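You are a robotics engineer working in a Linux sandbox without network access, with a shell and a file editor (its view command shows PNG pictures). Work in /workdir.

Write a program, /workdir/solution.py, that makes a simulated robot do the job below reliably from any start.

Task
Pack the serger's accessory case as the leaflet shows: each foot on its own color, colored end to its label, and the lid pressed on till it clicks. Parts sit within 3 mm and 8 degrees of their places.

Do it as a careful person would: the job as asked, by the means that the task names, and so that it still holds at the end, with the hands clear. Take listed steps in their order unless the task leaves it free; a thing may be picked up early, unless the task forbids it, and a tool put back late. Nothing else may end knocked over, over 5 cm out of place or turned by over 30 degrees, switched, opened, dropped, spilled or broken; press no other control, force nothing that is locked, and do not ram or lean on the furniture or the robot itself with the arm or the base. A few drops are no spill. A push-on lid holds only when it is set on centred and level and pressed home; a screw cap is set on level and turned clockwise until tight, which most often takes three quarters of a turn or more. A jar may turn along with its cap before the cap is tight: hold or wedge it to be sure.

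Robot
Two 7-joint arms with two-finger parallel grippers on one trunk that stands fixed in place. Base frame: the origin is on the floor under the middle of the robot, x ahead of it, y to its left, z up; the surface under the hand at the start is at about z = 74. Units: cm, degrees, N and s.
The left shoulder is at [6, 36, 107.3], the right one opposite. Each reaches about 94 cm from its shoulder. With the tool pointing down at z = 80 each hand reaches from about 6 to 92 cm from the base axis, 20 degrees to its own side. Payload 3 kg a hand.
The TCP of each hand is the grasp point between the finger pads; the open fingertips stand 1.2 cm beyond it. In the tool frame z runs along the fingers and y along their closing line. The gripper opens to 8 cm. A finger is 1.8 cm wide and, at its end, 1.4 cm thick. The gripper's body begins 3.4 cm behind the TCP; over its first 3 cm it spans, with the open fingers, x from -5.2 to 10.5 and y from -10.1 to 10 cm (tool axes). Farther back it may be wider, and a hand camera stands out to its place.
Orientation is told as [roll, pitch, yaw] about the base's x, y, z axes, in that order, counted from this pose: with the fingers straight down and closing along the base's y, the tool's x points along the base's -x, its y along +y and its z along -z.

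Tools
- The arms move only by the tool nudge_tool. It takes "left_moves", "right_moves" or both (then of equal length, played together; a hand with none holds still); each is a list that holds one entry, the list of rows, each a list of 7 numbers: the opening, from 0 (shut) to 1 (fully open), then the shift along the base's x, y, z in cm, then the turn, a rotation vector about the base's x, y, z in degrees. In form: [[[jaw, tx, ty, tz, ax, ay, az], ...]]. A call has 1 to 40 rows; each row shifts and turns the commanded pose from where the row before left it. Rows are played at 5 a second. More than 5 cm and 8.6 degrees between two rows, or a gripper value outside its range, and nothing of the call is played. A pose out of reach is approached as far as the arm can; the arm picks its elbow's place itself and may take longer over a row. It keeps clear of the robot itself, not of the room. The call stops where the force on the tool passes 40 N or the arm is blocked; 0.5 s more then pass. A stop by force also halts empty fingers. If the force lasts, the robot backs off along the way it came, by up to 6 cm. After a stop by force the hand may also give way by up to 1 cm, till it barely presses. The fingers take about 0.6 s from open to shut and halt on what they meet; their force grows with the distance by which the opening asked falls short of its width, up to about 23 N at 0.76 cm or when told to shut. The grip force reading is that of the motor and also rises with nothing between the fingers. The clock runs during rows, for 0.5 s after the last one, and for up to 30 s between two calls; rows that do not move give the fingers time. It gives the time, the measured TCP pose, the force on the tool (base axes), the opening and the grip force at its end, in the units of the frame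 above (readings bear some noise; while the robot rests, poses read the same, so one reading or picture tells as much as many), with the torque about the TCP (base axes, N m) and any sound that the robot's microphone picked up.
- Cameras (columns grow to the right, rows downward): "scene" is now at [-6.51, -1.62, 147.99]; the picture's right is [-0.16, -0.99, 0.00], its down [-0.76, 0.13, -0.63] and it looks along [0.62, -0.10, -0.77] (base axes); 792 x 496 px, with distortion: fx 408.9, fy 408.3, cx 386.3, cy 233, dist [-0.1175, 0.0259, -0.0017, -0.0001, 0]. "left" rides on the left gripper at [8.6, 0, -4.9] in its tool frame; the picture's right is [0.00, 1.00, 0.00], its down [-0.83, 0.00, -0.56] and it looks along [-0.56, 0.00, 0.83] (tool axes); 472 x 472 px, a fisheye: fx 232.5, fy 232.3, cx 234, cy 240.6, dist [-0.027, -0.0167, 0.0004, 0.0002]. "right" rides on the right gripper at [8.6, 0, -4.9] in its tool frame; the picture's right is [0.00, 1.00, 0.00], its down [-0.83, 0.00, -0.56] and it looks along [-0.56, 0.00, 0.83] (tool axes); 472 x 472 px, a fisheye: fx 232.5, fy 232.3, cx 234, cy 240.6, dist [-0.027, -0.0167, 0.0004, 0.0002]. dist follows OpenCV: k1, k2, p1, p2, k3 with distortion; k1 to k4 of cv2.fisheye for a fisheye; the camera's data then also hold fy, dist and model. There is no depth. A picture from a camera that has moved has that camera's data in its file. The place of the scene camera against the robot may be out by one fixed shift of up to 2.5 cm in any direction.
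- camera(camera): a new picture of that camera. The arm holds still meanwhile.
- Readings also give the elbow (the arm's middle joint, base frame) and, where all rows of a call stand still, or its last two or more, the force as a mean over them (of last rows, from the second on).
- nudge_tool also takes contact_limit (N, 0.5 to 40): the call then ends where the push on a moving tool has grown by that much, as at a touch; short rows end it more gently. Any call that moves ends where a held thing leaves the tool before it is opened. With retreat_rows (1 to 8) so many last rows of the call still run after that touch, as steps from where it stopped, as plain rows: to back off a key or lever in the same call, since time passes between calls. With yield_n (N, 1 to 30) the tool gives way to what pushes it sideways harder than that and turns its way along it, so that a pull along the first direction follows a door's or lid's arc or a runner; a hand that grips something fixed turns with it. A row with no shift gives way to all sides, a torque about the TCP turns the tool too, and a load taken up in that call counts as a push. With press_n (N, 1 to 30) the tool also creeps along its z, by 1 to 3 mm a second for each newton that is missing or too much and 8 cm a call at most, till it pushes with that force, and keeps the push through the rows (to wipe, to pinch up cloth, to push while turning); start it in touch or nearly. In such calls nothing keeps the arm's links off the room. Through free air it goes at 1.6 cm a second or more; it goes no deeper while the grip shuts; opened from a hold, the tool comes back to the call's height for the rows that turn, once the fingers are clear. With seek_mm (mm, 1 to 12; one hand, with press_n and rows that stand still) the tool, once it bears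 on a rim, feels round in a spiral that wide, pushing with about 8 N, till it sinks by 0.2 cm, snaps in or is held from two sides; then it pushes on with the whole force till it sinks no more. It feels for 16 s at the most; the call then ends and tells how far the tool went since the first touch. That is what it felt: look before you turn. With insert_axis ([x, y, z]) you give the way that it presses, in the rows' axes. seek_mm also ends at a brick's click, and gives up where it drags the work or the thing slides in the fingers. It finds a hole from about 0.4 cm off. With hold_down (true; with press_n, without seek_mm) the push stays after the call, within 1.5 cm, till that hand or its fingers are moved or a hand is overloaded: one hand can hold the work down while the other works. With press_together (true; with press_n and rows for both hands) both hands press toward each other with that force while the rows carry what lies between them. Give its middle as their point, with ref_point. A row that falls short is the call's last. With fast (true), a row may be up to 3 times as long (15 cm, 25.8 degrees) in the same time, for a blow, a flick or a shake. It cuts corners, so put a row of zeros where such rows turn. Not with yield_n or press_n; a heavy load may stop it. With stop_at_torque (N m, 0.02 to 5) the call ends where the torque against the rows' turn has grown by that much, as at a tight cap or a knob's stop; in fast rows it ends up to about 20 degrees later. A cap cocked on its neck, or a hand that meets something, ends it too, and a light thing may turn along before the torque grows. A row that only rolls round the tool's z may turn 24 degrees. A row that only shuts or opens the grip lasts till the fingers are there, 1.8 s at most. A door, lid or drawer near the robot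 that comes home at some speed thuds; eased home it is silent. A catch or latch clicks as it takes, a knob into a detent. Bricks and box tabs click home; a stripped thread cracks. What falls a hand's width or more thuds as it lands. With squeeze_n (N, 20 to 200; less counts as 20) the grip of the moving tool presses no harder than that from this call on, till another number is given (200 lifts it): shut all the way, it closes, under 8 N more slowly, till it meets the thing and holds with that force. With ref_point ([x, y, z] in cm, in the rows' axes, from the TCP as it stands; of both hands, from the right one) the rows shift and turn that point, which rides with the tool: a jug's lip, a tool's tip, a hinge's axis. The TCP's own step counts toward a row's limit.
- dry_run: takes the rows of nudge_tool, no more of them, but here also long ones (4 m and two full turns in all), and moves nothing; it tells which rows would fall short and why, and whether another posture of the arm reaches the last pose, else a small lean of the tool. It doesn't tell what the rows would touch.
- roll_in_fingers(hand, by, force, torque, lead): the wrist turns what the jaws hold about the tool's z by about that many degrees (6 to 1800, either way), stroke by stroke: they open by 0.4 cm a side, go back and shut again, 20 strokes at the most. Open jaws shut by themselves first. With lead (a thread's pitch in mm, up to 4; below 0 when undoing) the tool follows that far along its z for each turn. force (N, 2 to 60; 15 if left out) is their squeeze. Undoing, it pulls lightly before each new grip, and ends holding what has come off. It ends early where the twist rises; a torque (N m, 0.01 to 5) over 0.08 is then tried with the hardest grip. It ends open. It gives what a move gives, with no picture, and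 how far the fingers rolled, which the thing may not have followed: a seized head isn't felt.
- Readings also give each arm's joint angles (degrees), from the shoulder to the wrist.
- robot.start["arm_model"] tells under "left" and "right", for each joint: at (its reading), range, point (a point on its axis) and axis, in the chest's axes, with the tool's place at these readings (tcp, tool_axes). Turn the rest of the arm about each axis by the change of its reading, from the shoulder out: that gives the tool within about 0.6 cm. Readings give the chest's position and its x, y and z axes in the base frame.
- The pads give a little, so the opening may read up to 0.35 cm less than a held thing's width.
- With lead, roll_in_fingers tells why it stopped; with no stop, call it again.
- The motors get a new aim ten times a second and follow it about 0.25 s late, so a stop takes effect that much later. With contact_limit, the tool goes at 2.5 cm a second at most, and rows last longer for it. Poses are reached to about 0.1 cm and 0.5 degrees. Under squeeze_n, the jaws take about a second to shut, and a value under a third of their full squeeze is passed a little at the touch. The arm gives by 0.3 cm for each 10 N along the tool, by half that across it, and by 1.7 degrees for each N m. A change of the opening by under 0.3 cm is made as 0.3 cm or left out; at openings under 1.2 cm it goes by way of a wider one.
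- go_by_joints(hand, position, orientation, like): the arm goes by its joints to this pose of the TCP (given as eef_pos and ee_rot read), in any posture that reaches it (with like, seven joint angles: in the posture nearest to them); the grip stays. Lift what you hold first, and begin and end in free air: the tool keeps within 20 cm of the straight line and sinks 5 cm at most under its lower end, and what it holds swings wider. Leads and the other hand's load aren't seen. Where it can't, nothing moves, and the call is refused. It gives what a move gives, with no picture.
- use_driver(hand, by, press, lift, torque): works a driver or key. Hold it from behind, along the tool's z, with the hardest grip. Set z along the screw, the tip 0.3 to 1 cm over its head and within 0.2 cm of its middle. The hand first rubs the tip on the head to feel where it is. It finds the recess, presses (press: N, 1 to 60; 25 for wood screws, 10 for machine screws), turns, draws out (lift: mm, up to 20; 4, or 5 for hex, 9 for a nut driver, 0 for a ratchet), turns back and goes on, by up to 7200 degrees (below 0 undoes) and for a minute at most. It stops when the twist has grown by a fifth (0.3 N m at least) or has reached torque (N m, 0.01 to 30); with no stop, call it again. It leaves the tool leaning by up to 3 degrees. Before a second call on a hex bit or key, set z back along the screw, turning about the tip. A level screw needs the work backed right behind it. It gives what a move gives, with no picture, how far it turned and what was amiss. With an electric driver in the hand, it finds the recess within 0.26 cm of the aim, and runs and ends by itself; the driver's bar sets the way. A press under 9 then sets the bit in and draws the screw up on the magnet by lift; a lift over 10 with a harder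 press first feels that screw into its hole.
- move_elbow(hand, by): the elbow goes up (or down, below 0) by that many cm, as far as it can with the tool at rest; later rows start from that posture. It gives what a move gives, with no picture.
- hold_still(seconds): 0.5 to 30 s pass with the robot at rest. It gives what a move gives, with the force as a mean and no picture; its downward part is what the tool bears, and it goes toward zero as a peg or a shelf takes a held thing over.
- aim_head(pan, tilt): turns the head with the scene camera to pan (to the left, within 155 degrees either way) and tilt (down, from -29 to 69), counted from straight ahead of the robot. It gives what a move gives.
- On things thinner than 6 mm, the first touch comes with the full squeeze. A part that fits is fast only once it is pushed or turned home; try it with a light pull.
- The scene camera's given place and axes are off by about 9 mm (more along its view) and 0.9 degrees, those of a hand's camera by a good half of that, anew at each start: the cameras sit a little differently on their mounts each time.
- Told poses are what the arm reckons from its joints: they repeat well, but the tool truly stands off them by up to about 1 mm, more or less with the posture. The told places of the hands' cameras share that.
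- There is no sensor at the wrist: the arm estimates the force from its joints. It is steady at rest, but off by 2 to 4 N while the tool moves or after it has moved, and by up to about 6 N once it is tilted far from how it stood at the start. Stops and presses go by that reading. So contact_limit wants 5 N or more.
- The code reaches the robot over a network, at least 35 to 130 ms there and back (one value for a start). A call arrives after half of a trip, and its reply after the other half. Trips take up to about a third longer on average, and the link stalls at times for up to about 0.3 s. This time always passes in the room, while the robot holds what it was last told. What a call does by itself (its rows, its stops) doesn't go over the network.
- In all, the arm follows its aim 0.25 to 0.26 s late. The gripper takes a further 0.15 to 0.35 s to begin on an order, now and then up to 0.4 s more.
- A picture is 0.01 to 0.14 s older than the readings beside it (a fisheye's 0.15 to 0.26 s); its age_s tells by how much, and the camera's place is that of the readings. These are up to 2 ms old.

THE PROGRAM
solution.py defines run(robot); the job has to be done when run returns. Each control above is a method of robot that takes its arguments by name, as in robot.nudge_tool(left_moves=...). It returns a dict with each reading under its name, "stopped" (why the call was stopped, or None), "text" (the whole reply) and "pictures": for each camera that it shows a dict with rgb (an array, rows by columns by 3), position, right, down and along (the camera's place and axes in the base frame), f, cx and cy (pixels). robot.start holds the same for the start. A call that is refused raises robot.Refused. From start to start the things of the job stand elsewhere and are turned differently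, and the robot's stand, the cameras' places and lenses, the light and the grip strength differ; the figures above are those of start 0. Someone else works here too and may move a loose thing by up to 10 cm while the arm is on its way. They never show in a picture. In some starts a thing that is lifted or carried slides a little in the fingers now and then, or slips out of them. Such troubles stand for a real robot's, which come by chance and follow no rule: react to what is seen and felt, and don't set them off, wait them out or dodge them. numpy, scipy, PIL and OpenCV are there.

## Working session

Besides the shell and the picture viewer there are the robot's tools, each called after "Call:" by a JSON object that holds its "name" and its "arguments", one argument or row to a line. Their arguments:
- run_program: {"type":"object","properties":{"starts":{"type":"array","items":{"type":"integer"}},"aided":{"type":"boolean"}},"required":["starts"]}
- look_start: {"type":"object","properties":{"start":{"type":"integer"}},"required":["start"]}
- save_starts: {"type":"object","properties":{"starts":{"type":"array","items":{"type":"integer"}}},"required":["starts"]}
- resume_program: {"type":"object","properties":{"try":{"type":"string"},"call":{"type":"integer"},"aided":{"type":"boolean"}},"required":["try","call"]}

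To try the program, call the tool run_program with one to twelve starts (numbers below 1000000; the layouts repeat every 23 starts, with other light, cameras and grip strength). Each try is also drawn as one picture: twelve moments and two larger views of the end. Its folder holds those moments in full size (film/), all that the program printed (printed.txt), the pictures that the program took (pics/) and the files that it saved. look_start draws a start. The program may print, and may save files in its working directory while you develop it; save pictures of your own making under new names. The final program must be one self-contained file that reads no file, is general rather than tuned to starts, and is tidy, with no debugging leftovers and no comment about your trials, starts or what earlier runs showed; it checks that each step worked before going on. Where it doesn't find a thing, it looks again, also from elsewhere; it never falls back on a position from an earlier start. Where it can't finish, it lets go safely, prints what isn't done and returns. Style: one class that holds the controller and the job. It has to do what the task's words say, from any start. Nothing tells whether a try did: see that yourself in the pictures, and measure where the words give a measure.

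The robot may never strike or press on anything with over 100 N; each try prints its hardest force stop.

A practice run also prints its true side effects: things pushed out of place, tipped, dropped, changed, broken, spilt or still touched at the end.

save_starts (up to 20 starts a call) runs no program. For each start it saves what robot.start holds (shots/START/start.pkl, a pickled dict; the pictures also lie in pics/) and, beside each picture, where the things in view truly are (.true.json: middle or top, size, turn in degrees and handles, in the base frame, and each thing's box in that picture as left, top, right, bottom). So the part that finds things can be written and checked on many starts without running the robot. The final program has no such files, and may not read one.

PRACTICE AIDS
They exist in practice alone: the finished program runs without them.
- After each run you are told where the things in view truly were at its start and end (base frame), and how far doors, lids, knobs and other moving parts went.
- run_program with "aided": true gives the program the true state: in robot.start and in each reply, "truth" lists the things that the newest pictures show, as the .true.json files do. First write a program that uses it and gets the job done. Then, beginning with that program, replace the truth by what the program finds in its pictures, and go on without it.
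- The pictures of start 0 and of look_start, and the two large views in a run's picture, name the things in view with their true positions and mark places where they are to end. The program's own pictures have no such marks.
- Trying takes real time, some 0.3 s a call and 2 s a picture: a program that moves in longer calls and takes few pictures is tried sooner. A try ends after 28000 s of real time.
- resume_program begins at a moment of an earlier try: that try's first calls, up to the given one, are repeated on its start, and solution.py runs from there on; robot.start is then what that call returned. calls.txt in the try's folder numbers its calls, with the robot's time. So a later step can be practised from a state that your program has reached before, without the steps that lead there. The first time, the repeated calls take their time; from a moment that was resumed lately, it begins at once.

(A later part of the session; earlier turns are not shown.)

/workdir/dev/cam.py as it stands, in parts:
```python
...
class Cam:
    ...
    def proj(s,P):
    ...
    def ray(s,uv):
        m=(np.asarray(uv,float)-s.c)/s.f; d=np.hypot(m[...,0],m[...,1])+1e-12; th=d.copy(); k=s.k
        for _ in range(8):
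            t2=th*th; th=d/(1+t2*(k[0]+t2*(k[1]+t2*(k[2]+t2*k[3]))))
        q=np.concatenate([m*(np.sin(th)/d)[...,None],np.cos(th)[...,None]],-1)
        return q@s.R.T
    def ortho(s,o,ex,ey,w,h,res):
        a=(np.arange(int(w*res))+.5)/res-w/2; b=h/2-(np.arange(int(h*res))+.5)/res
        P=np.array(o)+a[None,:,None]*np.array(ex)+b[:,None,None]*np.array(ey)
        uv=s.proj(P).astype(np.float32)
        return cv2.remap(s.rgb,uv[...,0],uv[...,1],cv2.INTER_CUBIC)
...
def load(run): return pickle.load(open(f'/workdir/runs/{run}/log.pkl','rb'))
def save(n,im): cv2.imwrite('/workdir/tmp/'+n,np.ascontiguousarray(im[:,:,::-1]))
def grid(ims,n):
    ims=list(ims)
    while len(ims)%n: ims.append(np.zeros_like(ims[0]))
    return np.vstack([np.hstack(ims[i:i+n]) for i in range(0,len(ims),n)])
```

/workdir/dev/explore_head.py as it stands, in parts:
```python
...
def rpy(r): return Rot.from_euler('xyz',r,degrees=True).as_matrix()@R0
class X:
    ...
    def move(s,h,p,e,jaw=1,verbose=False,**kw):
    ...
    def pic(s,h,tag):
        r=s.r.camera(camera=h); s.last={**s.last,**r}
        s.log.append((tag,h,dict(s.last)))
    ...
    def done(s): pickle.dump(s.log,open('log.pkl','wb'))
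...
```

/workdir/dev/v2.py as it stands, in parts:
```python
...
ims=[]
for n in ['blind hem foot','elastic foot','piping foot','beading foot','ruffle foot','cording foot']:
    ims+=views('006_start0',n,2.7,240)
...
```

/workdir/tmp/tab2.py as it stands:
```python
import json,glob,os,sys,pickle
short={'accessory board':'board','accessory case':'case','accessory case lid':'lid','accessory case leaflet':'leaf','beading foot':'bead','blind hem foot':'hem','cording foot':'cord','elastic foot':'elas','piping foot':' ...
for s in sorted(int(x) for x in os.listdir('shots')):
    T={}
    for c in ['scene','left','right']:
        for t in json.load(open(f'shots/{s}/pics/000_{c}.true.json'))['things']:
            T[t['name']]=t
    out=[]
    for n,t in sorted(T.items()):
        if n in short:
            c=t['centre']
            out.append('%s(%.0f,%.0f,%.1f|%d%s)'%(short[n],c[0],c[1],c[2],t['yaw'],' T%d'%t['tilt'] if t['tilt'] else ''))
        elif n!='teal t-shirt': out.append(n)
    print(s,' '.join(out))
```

View /workdir/tmp/a.png

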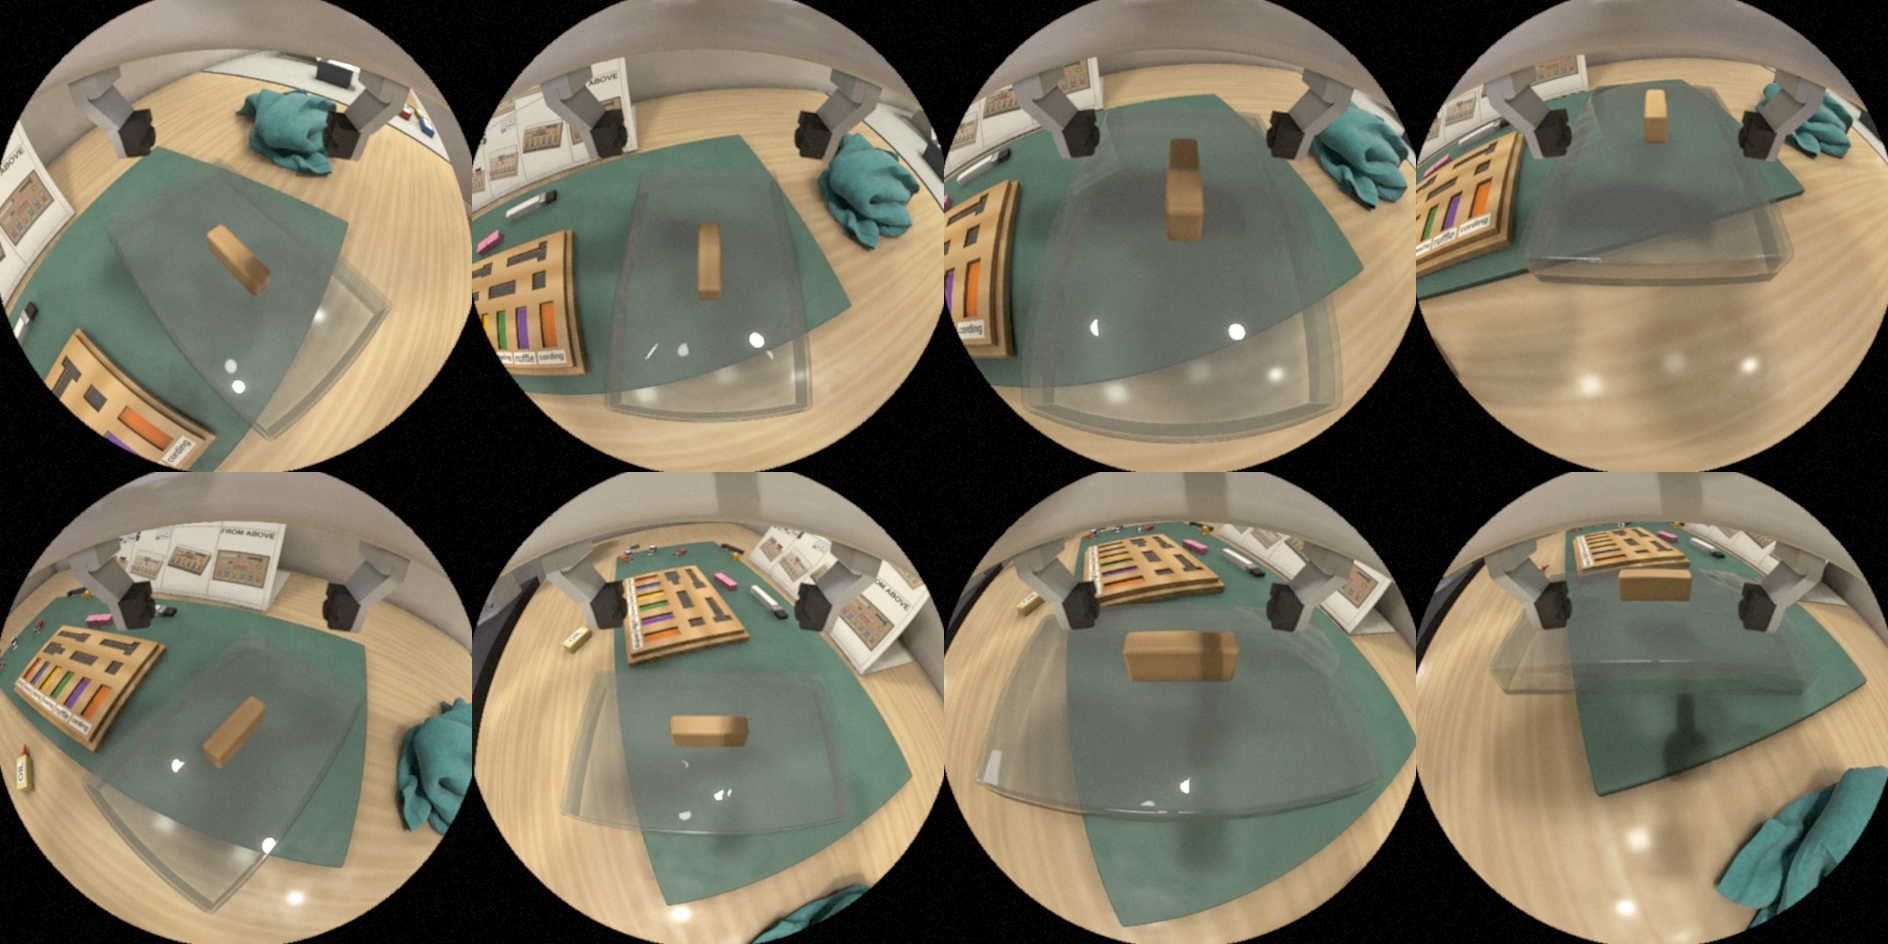

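View /workdir/tmp/b.png

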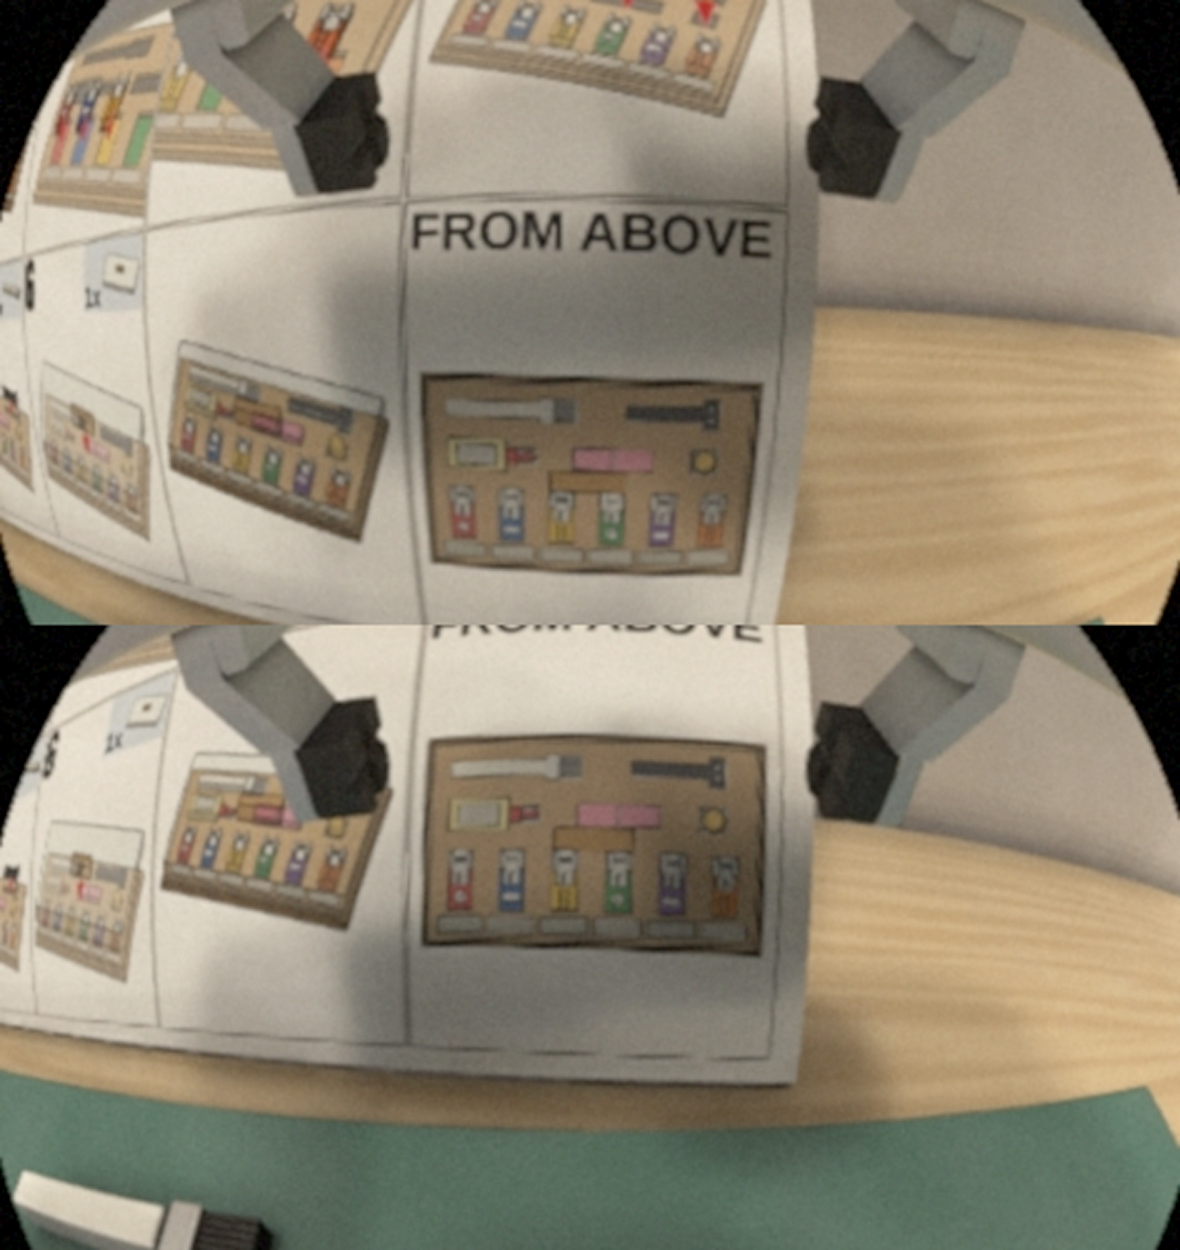

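```bash
cd /workdir
cat > dev/v4.py <<'E'
import sys; sys.path.insert(0,'/workdir/dev')
from cam import *
D=pickle.load(open('/workdir/tmp/deltas.pkl','rb'))
def top(run,n,w,h,res,dz,k):
    L=[l for l in load(run) if l[0]==n]; l=L[k]
    t=[t for t in l[2]['truth'] if t['name']==n][0]
    c=Cam(l[2]['pictures'][l[1]],D[run,l[1]]); a=np.radians(t['yaw']); ex=np.array([np.cos(a),np.sin(a),0]); ey=np.array([-ex[1],ex[0],0])
    if 'foot' in n: ex,ey=ey,-ex
    o=np.array([*t['centre'][:2],t['foot_top_z'][0]+dz]); im=c.ortho(o,ex,ey,w,h,res); im=(255*np.clip(im/255*1.25,0,1)**.75).astype(np.uint8).copy()
    for x in np.arange(-int(w/2),w/2,.5): cv2.line(im,(int((x+w/2)*res),0),(int((x+w/2)*res),14 if x%1==0 else 7),(255,255,0) if x else (255,0,0))
    for y in np.arange(-int(h/2),h/2,.5): cv2.line(im,(0,int((y+h/2)*res)),(14 if y%1==0 else 7,int((y+h/2)*res)),(255,255,0) if y else (255,0,0))
    return im
A=[top('006_start0',n,5.5,3,100,1.2,3) for n in ['blind hem foot','elastic foot','cording foot']]
A+=[top('006_start13','beading foot',5.5,3,100,1.8,6),top('006_start7','thimble',5.5,3,100,.2,3),top('006_start13','beading foot',5.5,3,100,1.8,3)]
B=[top('006_start0','oil bottle',8.25,3,100,1.65,3),top('006_start7','needle inserter',8.25,3,100,1.3,3)]
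C=[np.hstack([top('006_start9','looper brush',10.5,3,100,1.3,3),top('006_start9','needle case',6,3,100,1.5,3)])]
save('a.png',np.vstack([grid(A,3),grid(B,2),*C]))
E
python3 dev/v4.py
```

```text
(no output)
```

View /workdir/tmp/a.png

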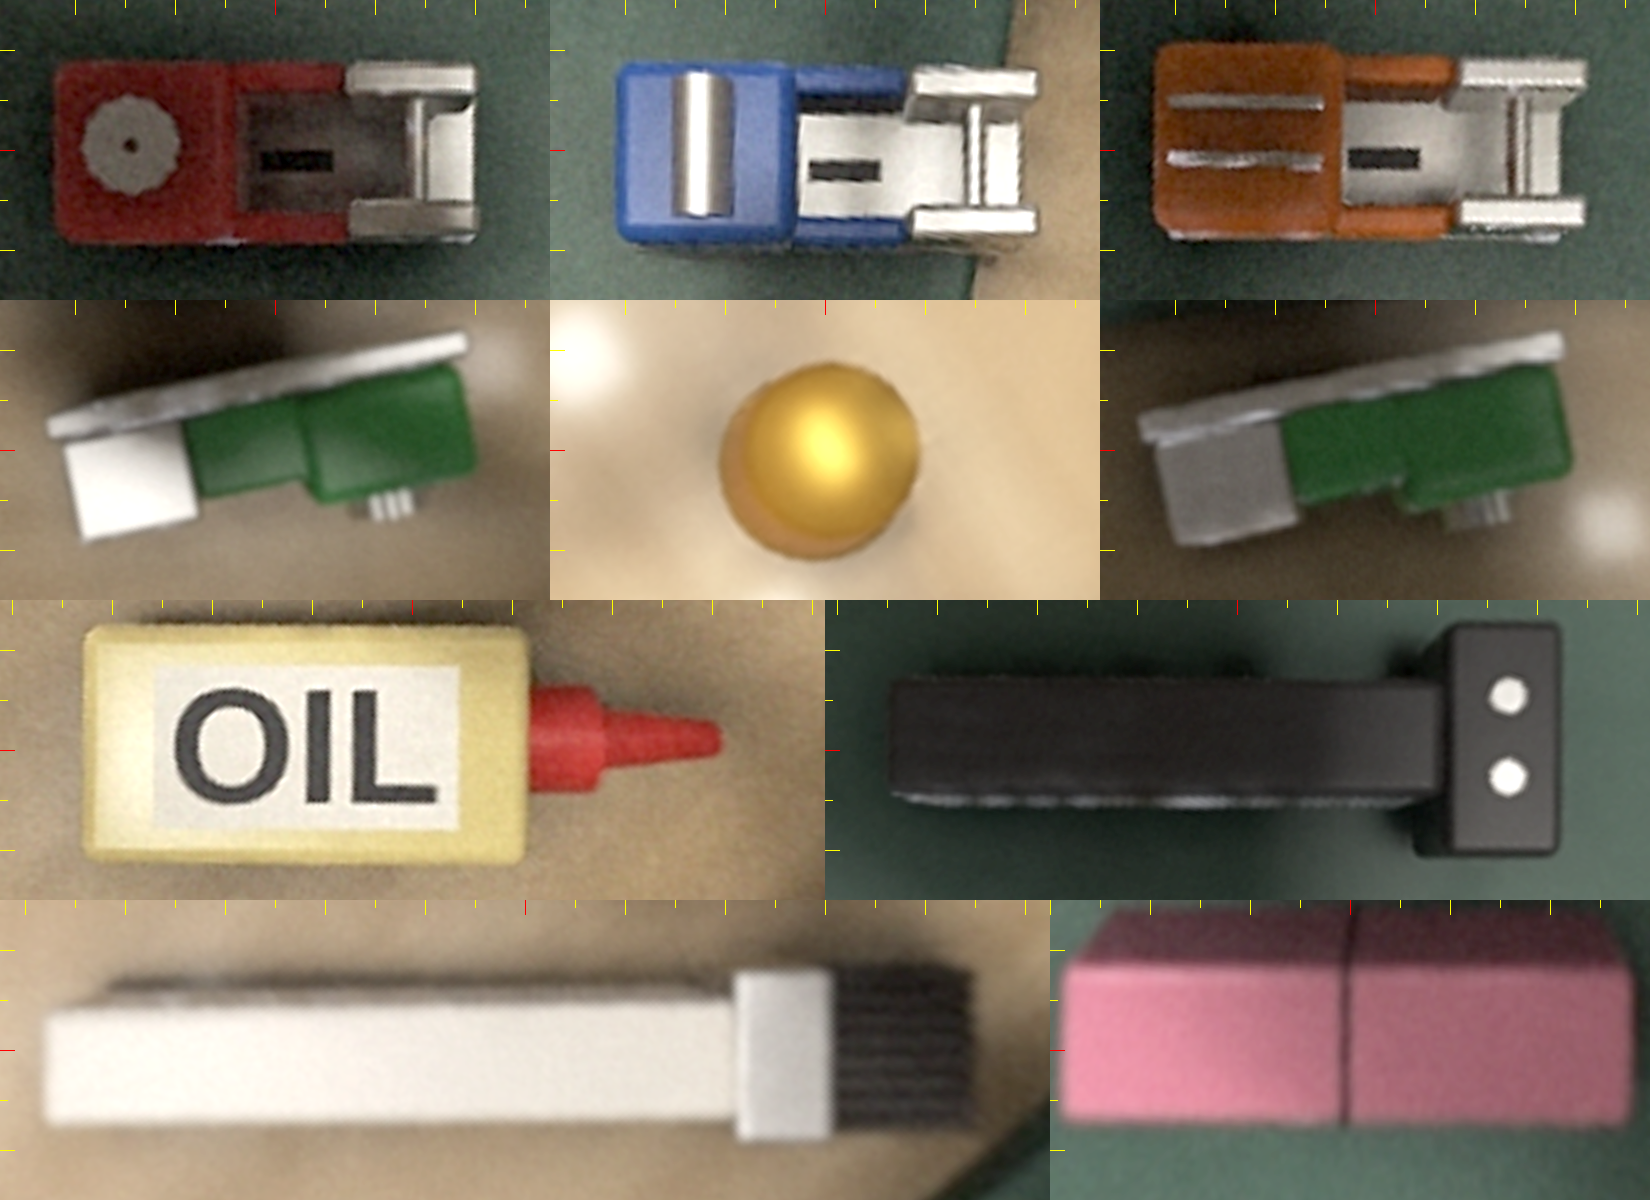

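```bash
cd /workdir; cat > dev/core0.py <<'E'
from types import SimpleNamespace as Record
import cv2
import numpy as np
from scipy.spatial import ConvexHull
from scipy.spatial.transform import Rotation

UP = np.array([0.0, 0.0, 1.0])

def unit(v):
    v = np.asarray(v, float)
    return v / (np.linalg.norm(v, axis=-1, keepdims=True) + 1e-12)
def turn(vector):
    return Rotation.from_rotvec(vector, degrees=True).as_matrix()
def frame(axes=np.eye(3), origin=(0, 0, 0)):
    pose = np.eye(4); pose[:3, :3], pose[:3, 3] = axes, origin
    return pose
def carry(pose, points):
    return np.asarray(points) @ pose[:3, :3].T + pose[:3, 3]
inverse = np.linalg.inv
def box(material, xs, ys, zs):
    xs, ys, zs = [(-s, s) if np.isscalar(s) else s for s in (xs, ys, zs)]
    ring = [(xs[0], ys[0]), (xs[1], ys[0]), (xs[1], ys[1]), (xs[0], ys[1])]
    return material, np.array([[(x, y, z) for x, y in ring] for z in zs], float)
def cone(material, start, end, radii, sides=14):
    across = np.linalg.svd([np.subtract(end, start)])[2][1:]
    angles = np.arange(sides) * 2 * np.pi / sides
    ring = np.c_[np.cos(angles), np.sin(angles)] @ across
    return material, np.array([start + ring * radii[0], end + ring * radii[1]])
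def shape(*solids, spacing=0.25):
    planes, points, tangents = [], [], []
    for _, rings in solids:
        planes.append(np.unique(ConvexHull(rings.reshape(-1, 3)).equations.round(5) + 0.0, axis=0))
        starts = np.vstack([*rings, rings[0]])
        ends = np.vstack([*np.roll(rings, 1, axis=1), rings[1]])
        for a, b in zip(starts, ends):
            count = int(round(np.linalg.norm(b - a) / spacing))
            points += [a + (b - a) * (i + 0.5) / count for i in range(count)]
            tangents += [unit(b - a)] * count
    counts = [len(p) for p in planes]
    corners = np.vstack([rings.reshape(-1, 3) for _, rings in solids])
    return Record(planes=np.vstack(planes), first=np.cumsum([0] + counts[:-1]), owner=np.repeat(range(len(solids)), counts),
                  materials=np.array([m for m, _ in solids]), points=np.array(points), tangents=np.array(tangents), corners=corners)
def cast(model, pose, eye, rays):
    local = inverse(pose)
    normals = model.planes[:, :3]
    slope = (normals @ local[:3, :3] @ rays.T)
    reach = -(normals @ carry(local, eye) + model.planes[:, 3])[:, None] / np.where(slope == 0, 1e-9, slope)
    entering = np.where(slope < 0, reach, -np.inf)
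    enter = np.maximum.reduceat(entering, model.first)
    leave = np.minimum.reduceat(np.where(slope >= 0, reach, np.inf), model.first)
    enter[(enter > leave) | (enter < 0)] = np.inf
    solid = enter.argmin(0)
    depth = enter.min(0)
    face = np.where(model.owner[:, None] == solid, entering, -np.inf).argmax(0)
    return depth, solid, normals[face] @ pose[:3, :3].T

def foot(colour, top, ornament):
    solids = [box('steel', .9, 2.2, (0, .22)), box(colour, .88, (-2.12, -.38), (.22, top))]
    for side in ((-.88, -.6), (.6, .88)):
        solids += [box(colour, side, (-.38, .78), (.22, 1.0)), box('steel', side, (.78, 2.05), (.22, 1.3))]
    solids += {'wheel': [cone('steel', (0, -1.3, top), (0, -1.3, top + .2), (.48, .48), 10)],
               'roller': [box('steel', .7, (-1.55, -1.0), (top, top + .15))],
               'wires': [box('steel', s, (-2, -.5), (top, top + .1)) for s in ((-.35, -.23), (.23, .35))]}[ornament]
    return shape(*solids)
M = {'blind hem foot': foot('red', 1.2, 'wheel'), 'elastic foot': foot('blue', 1.2, 'roller'), 'piping foot': foot('yellow', 1.3, 'wires'),
     'beading foot': foot('green', 1.3, 'wheel'), 'ruffle foot': foot('purple', 1.4, 'roller'), 'cording foot': foot('orange', 1.4, 'wires'),
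     'oil bottle': shape(box('cream', (-3.3, 1.15), 1.2, (0, 1.7)), box('white', (-2.6, .47), .82, (1.69, 1.71)),
                         cone('red', (1.15, 0, .85), (1.9, 0, .85), (.52, .52)), cone('red', (1.9, 0, .85), (3.1, 0, .85), (.33, .17))),
     'needle inserter': shape(box('black', (-3.4, 2.15), .6, (0, 1.2)), box('black', (2.15, 3.3), 1.18, (0, 1.4))),
     'looper brush': shape(box('white', (-4.8, 2.1), .6, (0, 1.2)), box('steel', (2.1, 3.08), .86, (0, 1.4)), box('black', (3.08, 4.5), .8, (.1, 1.3))),
     'needle case': shape(box('pink', 2.88, .8, (0, 1.5))),
     'thimble': shape(cone('brass', (0, 0, 0), (0, 0, .25), (.95, .95)), cone('brass', (0, 0, .25), (0, 0, 1.75), (.88, .72)),
                      cone('brass', (0, 0, 1.75), (0, 0, 2.05), (.72, .5)), cone('brass', (0, 0, 2.05), (0, 0, 2.2), (.5, .15))),
     'accessory case lid': shape(box('wood', 3, .8, (3.6, 5.6)))}
def truth_pose(t): return frame(turn([0, 0, t['yaw']]), [*t['centre'][:2], t['foot_top_z'][0]])
def all_rays(c):
    v,u=np.mgrid[:c.rgb.shape[0],:c.rgb.shape[1]]; return np.stack([u,v],-1)
def render(c,model,pose):
    uv=c.proj(carry(pose,model.corners)); lo=np.maximum(uv.min(0).astype(int)-3,0); hi=np.minimum(uv.max(0).astype(int)+4,c.rgb.shape[1::-1])
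    out=np.full(c.rgb.shape[:2],-1)
    if (hi<=lo).any(): return out
    v,u=np.mgrid[lo[1]:hi[1],lo[0]:hi[0]]; d,s,n=cast(model,pose,c.t,c.ray(np.stack([u,v],-1).reshape(-1,2)))
    out[lo[1]:hi[1],lo[0]:hi[0]]=np.where(np.isfinite(d),s,-1).reshape(v.shape); return out
E
cat > dev/v5.py <<'E'
import sys,json; sys.path.insert(0,'/workdir/dev')
from cam import *
from core0 import *
# colour of mat, table and gripper body per start and camera
for s in range(26):
    d=pickle.load(open(f'/workdir/shots/{s}/start.pkl','rb')); T={t['name']:t for t in json.load(open(f'/workdir/shots/{s}/pics/000_scene.true.json'))['things']}
    b=np.array(T['accessory board']['centre']); out=[]
    for h in ('left','right','scene'):
        c=Cam(d['pictures'][h]); sg={'left':1,'right':-1,'scene':1}[h]
        m=np.median(c.ortho([b[0],b[1]+sg*22,74.9],[1,0,0],[0,1,0],24,20,2).reshape(-1,3),0)
        w=np.median(c.ortho([b[0]-22,b[1]+sg*25,74],[1,0,0],[0,1,0],10,20,2).reshape(-1,3),0)
        g=np.median(c.rgb[425:450,180:290].reshape(-1,3),0)
        f=lambda v:'%3d %5.2f %5.2f'%(v[1],np.log(v[0]/v[1]),np.log(v[2]/v[1]))
        out.append(f(m)+' /'+f(w)+(' /'+f(g) if h!='scene' else ''))
    if s%2==0: print('%2d'%s,' || '.join(out))
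E
python3 dev/v5.py
```

```text
 0  79 -0.26 -0.18 /124  0.17 -0.30 / 83  0.11 -0.08 ||  59 -0.15 -0.15 /123  0.19 -0.32 / 72  0.11 -0.09 ||  79 -0.29 -0.19 /102  0.20 -0.36
 2  87 -0.23 -0.19 /126  0.23 -0.32 / 68  0.12 -0.09 ||  76 -0.17 -0.11 /147  0.16 -0.30 / 79  0.11 -0.11 ||  77 -0.26 -0.18 /102  0.23 -0.36
 4  87 -0.26 -0.16 /141  0.20 -0.32 / 86  0.09 -0.04 ||  90 -0.22 -0.12 /141  0.17 -0.29 / 80  0.05 -0.01 ||  81 -0.25 -0.19 /121  0.24 -0.36
 6  78 -0.28 -0.15 /120  0.15 -0.24 / 60  0.10 -0.11 ||  74 -0.16 -0.13 /126  0.21 -0.30 / 71  0.13 -0.10 ||  93 -0.34 -0.14 /120  0.14 -0.31
 8  76 -0.22 -0.17 /123  0.19 -0.27 / 90  0.10 -0.06 ||  73 -0.16 -0.18 /143  0.18 -0.33 / 91  0.09 -0.15 ||  62 -0.26 -0.20 / 91  0.23 -0.37
10  69 -0.23 -0.21 /114  0.21 -0.33 / 65  0.13 -0.11 ||  74 -0.19 -0.18 /143  0.16 -0.32 / 80  0.10 -0.13 ||  71 -0.27 -0.19 / 93  0.21 -0.33
12  85 -0.19 -0.24 /144  0.26 -0.40 / 76  0.14 -0.10 ||  76 -0.19 -0.19 /109  0.24 -0.37 / 79  0.13 -0.14 ||  86 -0.26 -0.16 /136  0.21 -0.35
14  74 -0.23 -0.23 /108  0.22 -0.31 / 67  0.13 -0.06 ||  74 -0.19 -0.11 /124  0.17 -0.30 / 64  0.08 -0.02 ||  74 -0.30 -0.16 / 90  0.19 -0.34
16  74 -0.21 -0.19 /127  0.19 -0.29 / 70  0.12 -0.12 ||  89 -0.14 -0.23 /148  0.22 -0.37 / 82  0.14 -0.10 ||  75 -0.27 -0.19 /117  0.19 -0.34
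18  76 -0.25 -0.22 / 98  0.21 -0.37 / 65  0.10 -0.10 ||  75 -0.19 -0.17 /126  0.18 -0.33 / 75  0.09 -0.10 ||  75 -0.26 -0.19 / 84  0.24 -0.35
20  74 -0.37 -0.13 /105  0.10 -0.26 / 68  0.04 -0.08 ||  78 -0.18 -0.11 /143  0.16 -0.27 / 89  0.08 -0.08 ||  78 -0.30 -0.20 /103  0.21 -0.39
22  82 -0.30 -0.17 / 96  0.20 -0.33 / 85  0.12 -0.14 ||  84 -0.29 -0.15 /127  0.14 -0.25 / 66  0.06 -0.05 ||  77 -0.32 -0.15 / 86  0.18 -0.34
24  61 -0.24 -0.12 /125  0.14 -0.27 / 72  0.07 -0.09 ||  69 -0.14 -0.16 /119  0.20 -0.30 / 63  0.12 -0.12 ||  61 -0.30 -0.14 /127  0.17 -0.32
```

```bash
cd /workdir; cat dev/explore_head.py > solution.py; cat >> solution.py <<'E'
def run(robot):
    x=X(robot)
    T={t['name']:t for t in robot.start['truth']}
    def rows(h,r,**kw):
        x.last=robot.nudge_tool(**{h+'_moves':[[[float(v) for v in q] for q in r]]},**kw)
        L=x.last; print('  ',np.round(r[0],2).tolist(),len(r),kw,'->',L[h+'_eef_pos'],L[h+'_ee_rot'],L[h+'_wrist_force'],L[h+'_grip_width'],L[h+'_gripper_force'],L['stopped'],L['time'],L.get('sound',''))
    def tr(n):
        for t in x.last.get('truth',[]):
            if t['name']==n: print('     truth',n,t['centre'],t['yaw'],t['tilt'],t['foot_top_z'])
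    x.move('right',[40,-55,105],[0,0,0])
    c=np.array(T['accessory case']['centre'])
    for e in ([0,0,0],[25,0,0],[-25,0,0],[0,-25,-60],[0,25,-120],[0,0,-180],[0,25,30]):
        R=rpy(e); look=R@[-.56,0,.83]; cam=c+[-2,4,1]-look*22; x.move('left',cam-R@[8.6,0,-4.9],e,verbose=True); x.pic('left','case')
    x.move('left',[42,8,84],[0,0,0],verbose=True)
    for j in (1,.75,.5,.3,.22,.15,0):
        rows('left',[[j,0,0,0,0,0,0]]*5); x.pic('left','fingers')
    for d in ([.05,0,0,0,0,0],[.05,0,0,0,0,0],[.05,0,0,0,0,0],[-.05,0,0,0,0,0],[-.05,0,0,0,0,0],[0,.05,0,0,0,0],[0,.05,0,0,0,0],[0,-.05,0,0,0,0],[0,0,0,0,0,.2],[0,0,0,0,0,.2],[0,0,0,0,0,.2],[0,0,0,0,0,-.2],[0,0,0,0,0,-.2],[0,0,0,0,0,0],[0,0,-.3,0,0,0],[0,0,-.3,0,0,0]):
        rows('left',[[0,*d]])
    # touch the table, shut
    x.move('left',[42,8,76.2],[0,0,0],jaw=0,verbose=True)
    for i in range(6): rows('left',[[0,0,0,-.25,0,0,0]])
    x.pic('left','touch')
    x.move('left',[42,8,84],[0,0,0],jaw=0)
    print(robot.dry_run(left_moves=[[[1,50,0,-8,0,0,0]]]))
    for n,px,py in (('piping foot',-1.9,-3),('elastic foot',-5.7,-3)):
        t=T[n]; yaw=(t['yaw']+90+180+200)%360-200; print(n,yaw)
        p=np.array(t['centre']); z=t['foot_top_z'][0]
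        x.move('left',[*p[:2],82],[0,0,yaw],jaw=.4); x.pic('left',n)
        x.move('left',[*p[:2],z+1.85],[0,0,yaw],jaw=.4,verbose=True); x.pic('left',n)
        rows('left',[[0,0,0,0,0,0,0]]*5); x.pic('left',n); tr(n)
        x.move('left',[*p[:2],81],[0,0,yaw],jaw=0,verbose=True); x.pic('left',n); tr(n)
        g=[c[0]+py,c[1]-px]
        x.move('left',[*g,81],[0,0,180-360],jaw=0,verbose=True); x.pic('left',n); tr(n)
        x.move('left',[*g,79.05],[0,0,180-360],jaw=0,verbose=True); x.pic('left',n); tr(n)
        for i in range(5): rows('left',[[0,0,0,-.2,0,0,0]])
        x.pic('left',n); tr(n)
        rows('left',[[.29,0,0,0,0,0,0]]*5); x.pic('left',n); tr(n)
        x.move('left',[*g,83],[0,0,-180],jaw=.29); x.pic('left',n); tr(n); tr('accessory case')
    x.move('left',[45,45,100],[0,0,0])
    t=T['accessory case lid']; n=t['name']; p=t['centre']
    x.move('right',[*p[:2],90],[0,0,-19],jaw=.5); x.pic('right',n)
    x.move('right',[*p[:2],80.1],[0,0,-19],jaw=.5,verbose=True); x.pic('right',n)
    rows('right',[[0,0,0,0,0,0,0]]*5); x.pic('right',n); tr(n)
    x.move('right',[*p[:2],86],[0,0,-19],jaw=0,verbose=True); x.pic('right',n); tr(n)
    x.move('right',[*c[:2],86],[0,0,90],jaw=0,verbose=True); x.pic('right',n); tr(n)
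    x.move('right',[*c[:2],82.5],[0,0,90],jaw=0,verbose=True); x.pic('right',n); tr(n)
    for i in range(12):
        rows('right',[[0,0,0,-.2,0,0,0]]); 
        if 'click' in x.last['text']: print(x.last['text'].split('\n')[-3:],list(x.last))
        if x.last['stopped']: break
    x.pic('right',n); tr(n)
    rows('right',[[.5,0,0,0,0,0,0]]*5)
    x.move('right',[*c[:2],90],[0,0,90],jaw=.5); x.pic('right',n); tr(n); tr('accessory case')
    x.done()
E
```

```text
(no output)
```

Call:
{"name": "run_program", "arguments": {
  "starts": [0],
  "aided": true
}}

```text
start 0: the program ran to its end; ended at 148 s after 130 calls; force stops 0; side effects: none; picture: runs/007_start0/film.png
truly, at the start (base frame, cm): accessory case middle [61.0, -9.0, 75.9], turned -90.0 degrees; blind hem foot middle [68.0, 16.9, 75.6], turned 135.0 degrees; elastic foot middle [54.8, 27.1, 75.6], turned 8.0 degrees; piping foot middle [40.3, 22.6, 74.7], turned -130.0 degrees; beading foot middle [56.5, 36.0, 74.8], turned 85.0 degrees; ruffle foot middle [61.7, 23.9, 75.7], turned 161.0 degrees; cording foot middle [54.5, 20.3, 75.7], turned -150.0 degrees; oil bottle middle [45.8, -10.5, 74.8], turned 45.0 degrees; needle case middle [71.9, -4.5, 75.6], turned -79.0 degrees; thimble middle [79.9, 8.9, 76.0], turned 12.0 degrees; looper brush middle [76.2, -13.0, 75.6], turned -86.0 degrees; needle inserter middle [83.1, 18.0, 75.2], turned 126.0 degrees; accessory case lid middle [59.0, -34.3, 77.7], turned 161.0 degrees; accessory board middle [66.2, -9.0, 74.4], turned -90.0 degrees; teal t-shirt middle [64.7, -62.1, 76.8], its own corners (two of the hem, then the upper outer ends) [[58.4, -60.3, 74.2], [61.3, -69.0, 74.2], [64.3, -71.7, 74.1], [60.3, -53.9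, 74.1]], the middle of its top edge [74.7, -64.2, 74.2], 20% lying open
truly, at the end (base frame, cm): accessory case middle [61.0, -9.0, 75.9], turned -90.0 degrees; blind hem foot middle [68.0, 16.9, 75.6], turned 135.0 degrees; elastic foot middle [58.0, -3.3, 77.1], turned -90.0 degrees; piping foot middle [58.0, -7.1, 77.1], turned -90.0 degrees; beading foot middle [56.5, 36.0, 74.8], turned 85.0 degrees; ruffle foot middle [61.7, 23.9, 75.7], turned 161.0 degrees; cording foot middle [54.5, 20.3, 75.7], turned -150.0 degrees; oil bottle middle [45.8, -10.5, 74.8], turned 45.0 degrees; needle case middle [71.9, -4.5, 75.6], turned -79.0 degrees; thimble middle [79.9, 8.9, 76.0], turned 12.0 degrees; looper brush middle [76.2, -13.0, 75.6], turned -86.0 degrees; needle inserter middle [83.1, 18.0, 75.2], turned 125.0 degrees; accessory case lid middle [61.0, -9.0, 78.9], turned -90.0 degrees; accessory board middle [66.2, -9.0, 74.4], turned -90.0 degrees; accessory case leaflet middle [93.4, -10.1, 87.3], turned -92.0 degrees
d [59.0, -34.2, 83.5] 161.0 0 [80.6, 86.3]
move right [61. -9. 86.] [ 0.  0. 90.] [61.02, -9.05, 86.01] [-0.1, -0.3, 89.5] None [4.9, 29.6, 21.9, 113.4, -16.4, 39.7, -52.6] [-0.5, -0.9, -3.3] 1.58
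     truth accessory case lid [61.0, -9.0, 83.5] -91.0 0 [80.6, 86.4]
move right [61.  -9.  82.5] [ 0.  0. 90.] [60.92, -9.03, 82.39] [0.0, 0.2, 89.9] None [6.4, 33.8, 20.0, 112.7, -19.0, 36.8, -51.3] [-0.7, 0.1, -3.1] 1.58
     truth accessory case lid [61.0, -9.0, 79.9] -90.0 0 [77.1, 82.8]
   [0.0, 0.0, 0.0, -0.2, 0.0, 0.0, 0.0] 1 {} -> [60.93, -9.0, 82.21] [0.0, 0.2, 89.9] [-0.2, 1.3, -3.3] 1.58 23.1 None 133.8 
   [0.0, 0.0, 0.0, -0.2, 0.0, 0.0, 0.0] 1 {} -> [60.93, -9.0, 82.06] [0.0, 0.2, 89.9] [-0.9, 1.8, -2.6] 1.58 23.1 None 134.7 
   [0.0, 0.0, 0.0, -0.2, 0.0, 0.0, 0.0] 1 {} -> [60.96, -9.0, 81.87] [-0.1, 0.2, 89.9] [-0.5, 0.4, -2.0] 1.58 22.9 None 135.5 
   [0.0, 0.0, 0.0, -0.2, 0.0, 0.0, 0.0] 1 {} -> [60.96, -9.01, 81.67] [-0.1, 0.2, 89.9] [0.1, -0.2, -2.0] 1.58 22.5 None 136.3 
   [0.0, 0.0, 0.0, -0.2, 0.0, 0.0, 0.0] 1 {} -> [60.95, -9.03, 81.54] [0.0, 0.1, 89.9] [-0.7, 0.5, -1.6] 1.58 22.9 None 137.2 
   [0.0, 0.0, 0.0, -0.2, 0.0, 0.0, 0.0] 1 {} -> [60.98, -9.01, 81.53] [0.0, 0.1, 89.9] [-1.3, 0.0, 3.2] 1.58 23.3 None 138.0 
   [0.0, 0.0, 0.0, -0.2, 0.0, 0.0, 0.0] 1 {} -> [60.99, -9.0, 81.53] [0.0, 0.1, 89.9] [-1.1, -1.1, 7.2] 1.58 22.6 None 138.8 
   [0.0, 0.0, 0.0, -0.2, 0.0, 0.0, 0.0] 1 {} -> [61.06, -8.97, 81.51] [0.0, 0.1, 89.9] [-2.7, -2.2, 11.1] 1.58 22.8 None 139.7 
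   [0.0, 0.0, 0.0, -0.2, 0.0, 0.0, 0.0] 1 {} -> [61.07, -8.97, 81.5] [-0.1, 0.2, 89.9] [-4.3, -3.1, 15.3] 1.58 22.6 None 140.5 
   [0.0, 0.0, 0.0, -0.2, 0.0, 0.0, 0.0] 1 {} -> [60.98, -9.02, 81.41] [-0.1, 0.2, 89.9] [-6.5, -5.0, 18.3] 1.58 22.6 None 141.3 
   [0.0, 0.0, 0.0, -0.2, 0.0, 0.0, 0.0] 1 {} -> [60.99, -9.02, 81.41] [-0.2, 0.2, 89.9] [-6.6, -4.9, 21.6] 1.58 23.0 None 142.2 
   [0.0, 0.0, 0.0, -0.2, 0.0, 0.0, 0.0] 1 {} -> [60.99, -9.01, 81.4] [-0.2, 0.1, 89.9] [-8.2, -5.8, 25.7] 1.58 23.2 None 143.0 
     truth accessory case lid [61.0, -9.0, 78.9] -90.0 0 [76.1, 81.7]
   [0.5, 0.0, 0.0, 0.0, 0.0, 0.0, 0.0] 5 {} -> [60.98, -9.01, 81.41] [-0.1, 0.2, 90.0] [0.1, 1.0, -0.8] 3.98 0.2 None 146.1 
move right [61. -9. 90.] [ 0.  0. 90.] [61.0, -8.98, 88.63] [0.2, 0.0, 90.0] None [4.1, 27.0, 23.1, 112.9, -14.9, 43.2, -54.1] [-0.1, 0.8, -1.9] 3.98
     truth accessory case lid [61.0, -9.0, 78.9] -90.0 0 [76.1, 81.7]
     truth accessory case [61.0, -9.0, 75.9] -90.0 0 [74.9, 76.9]
```

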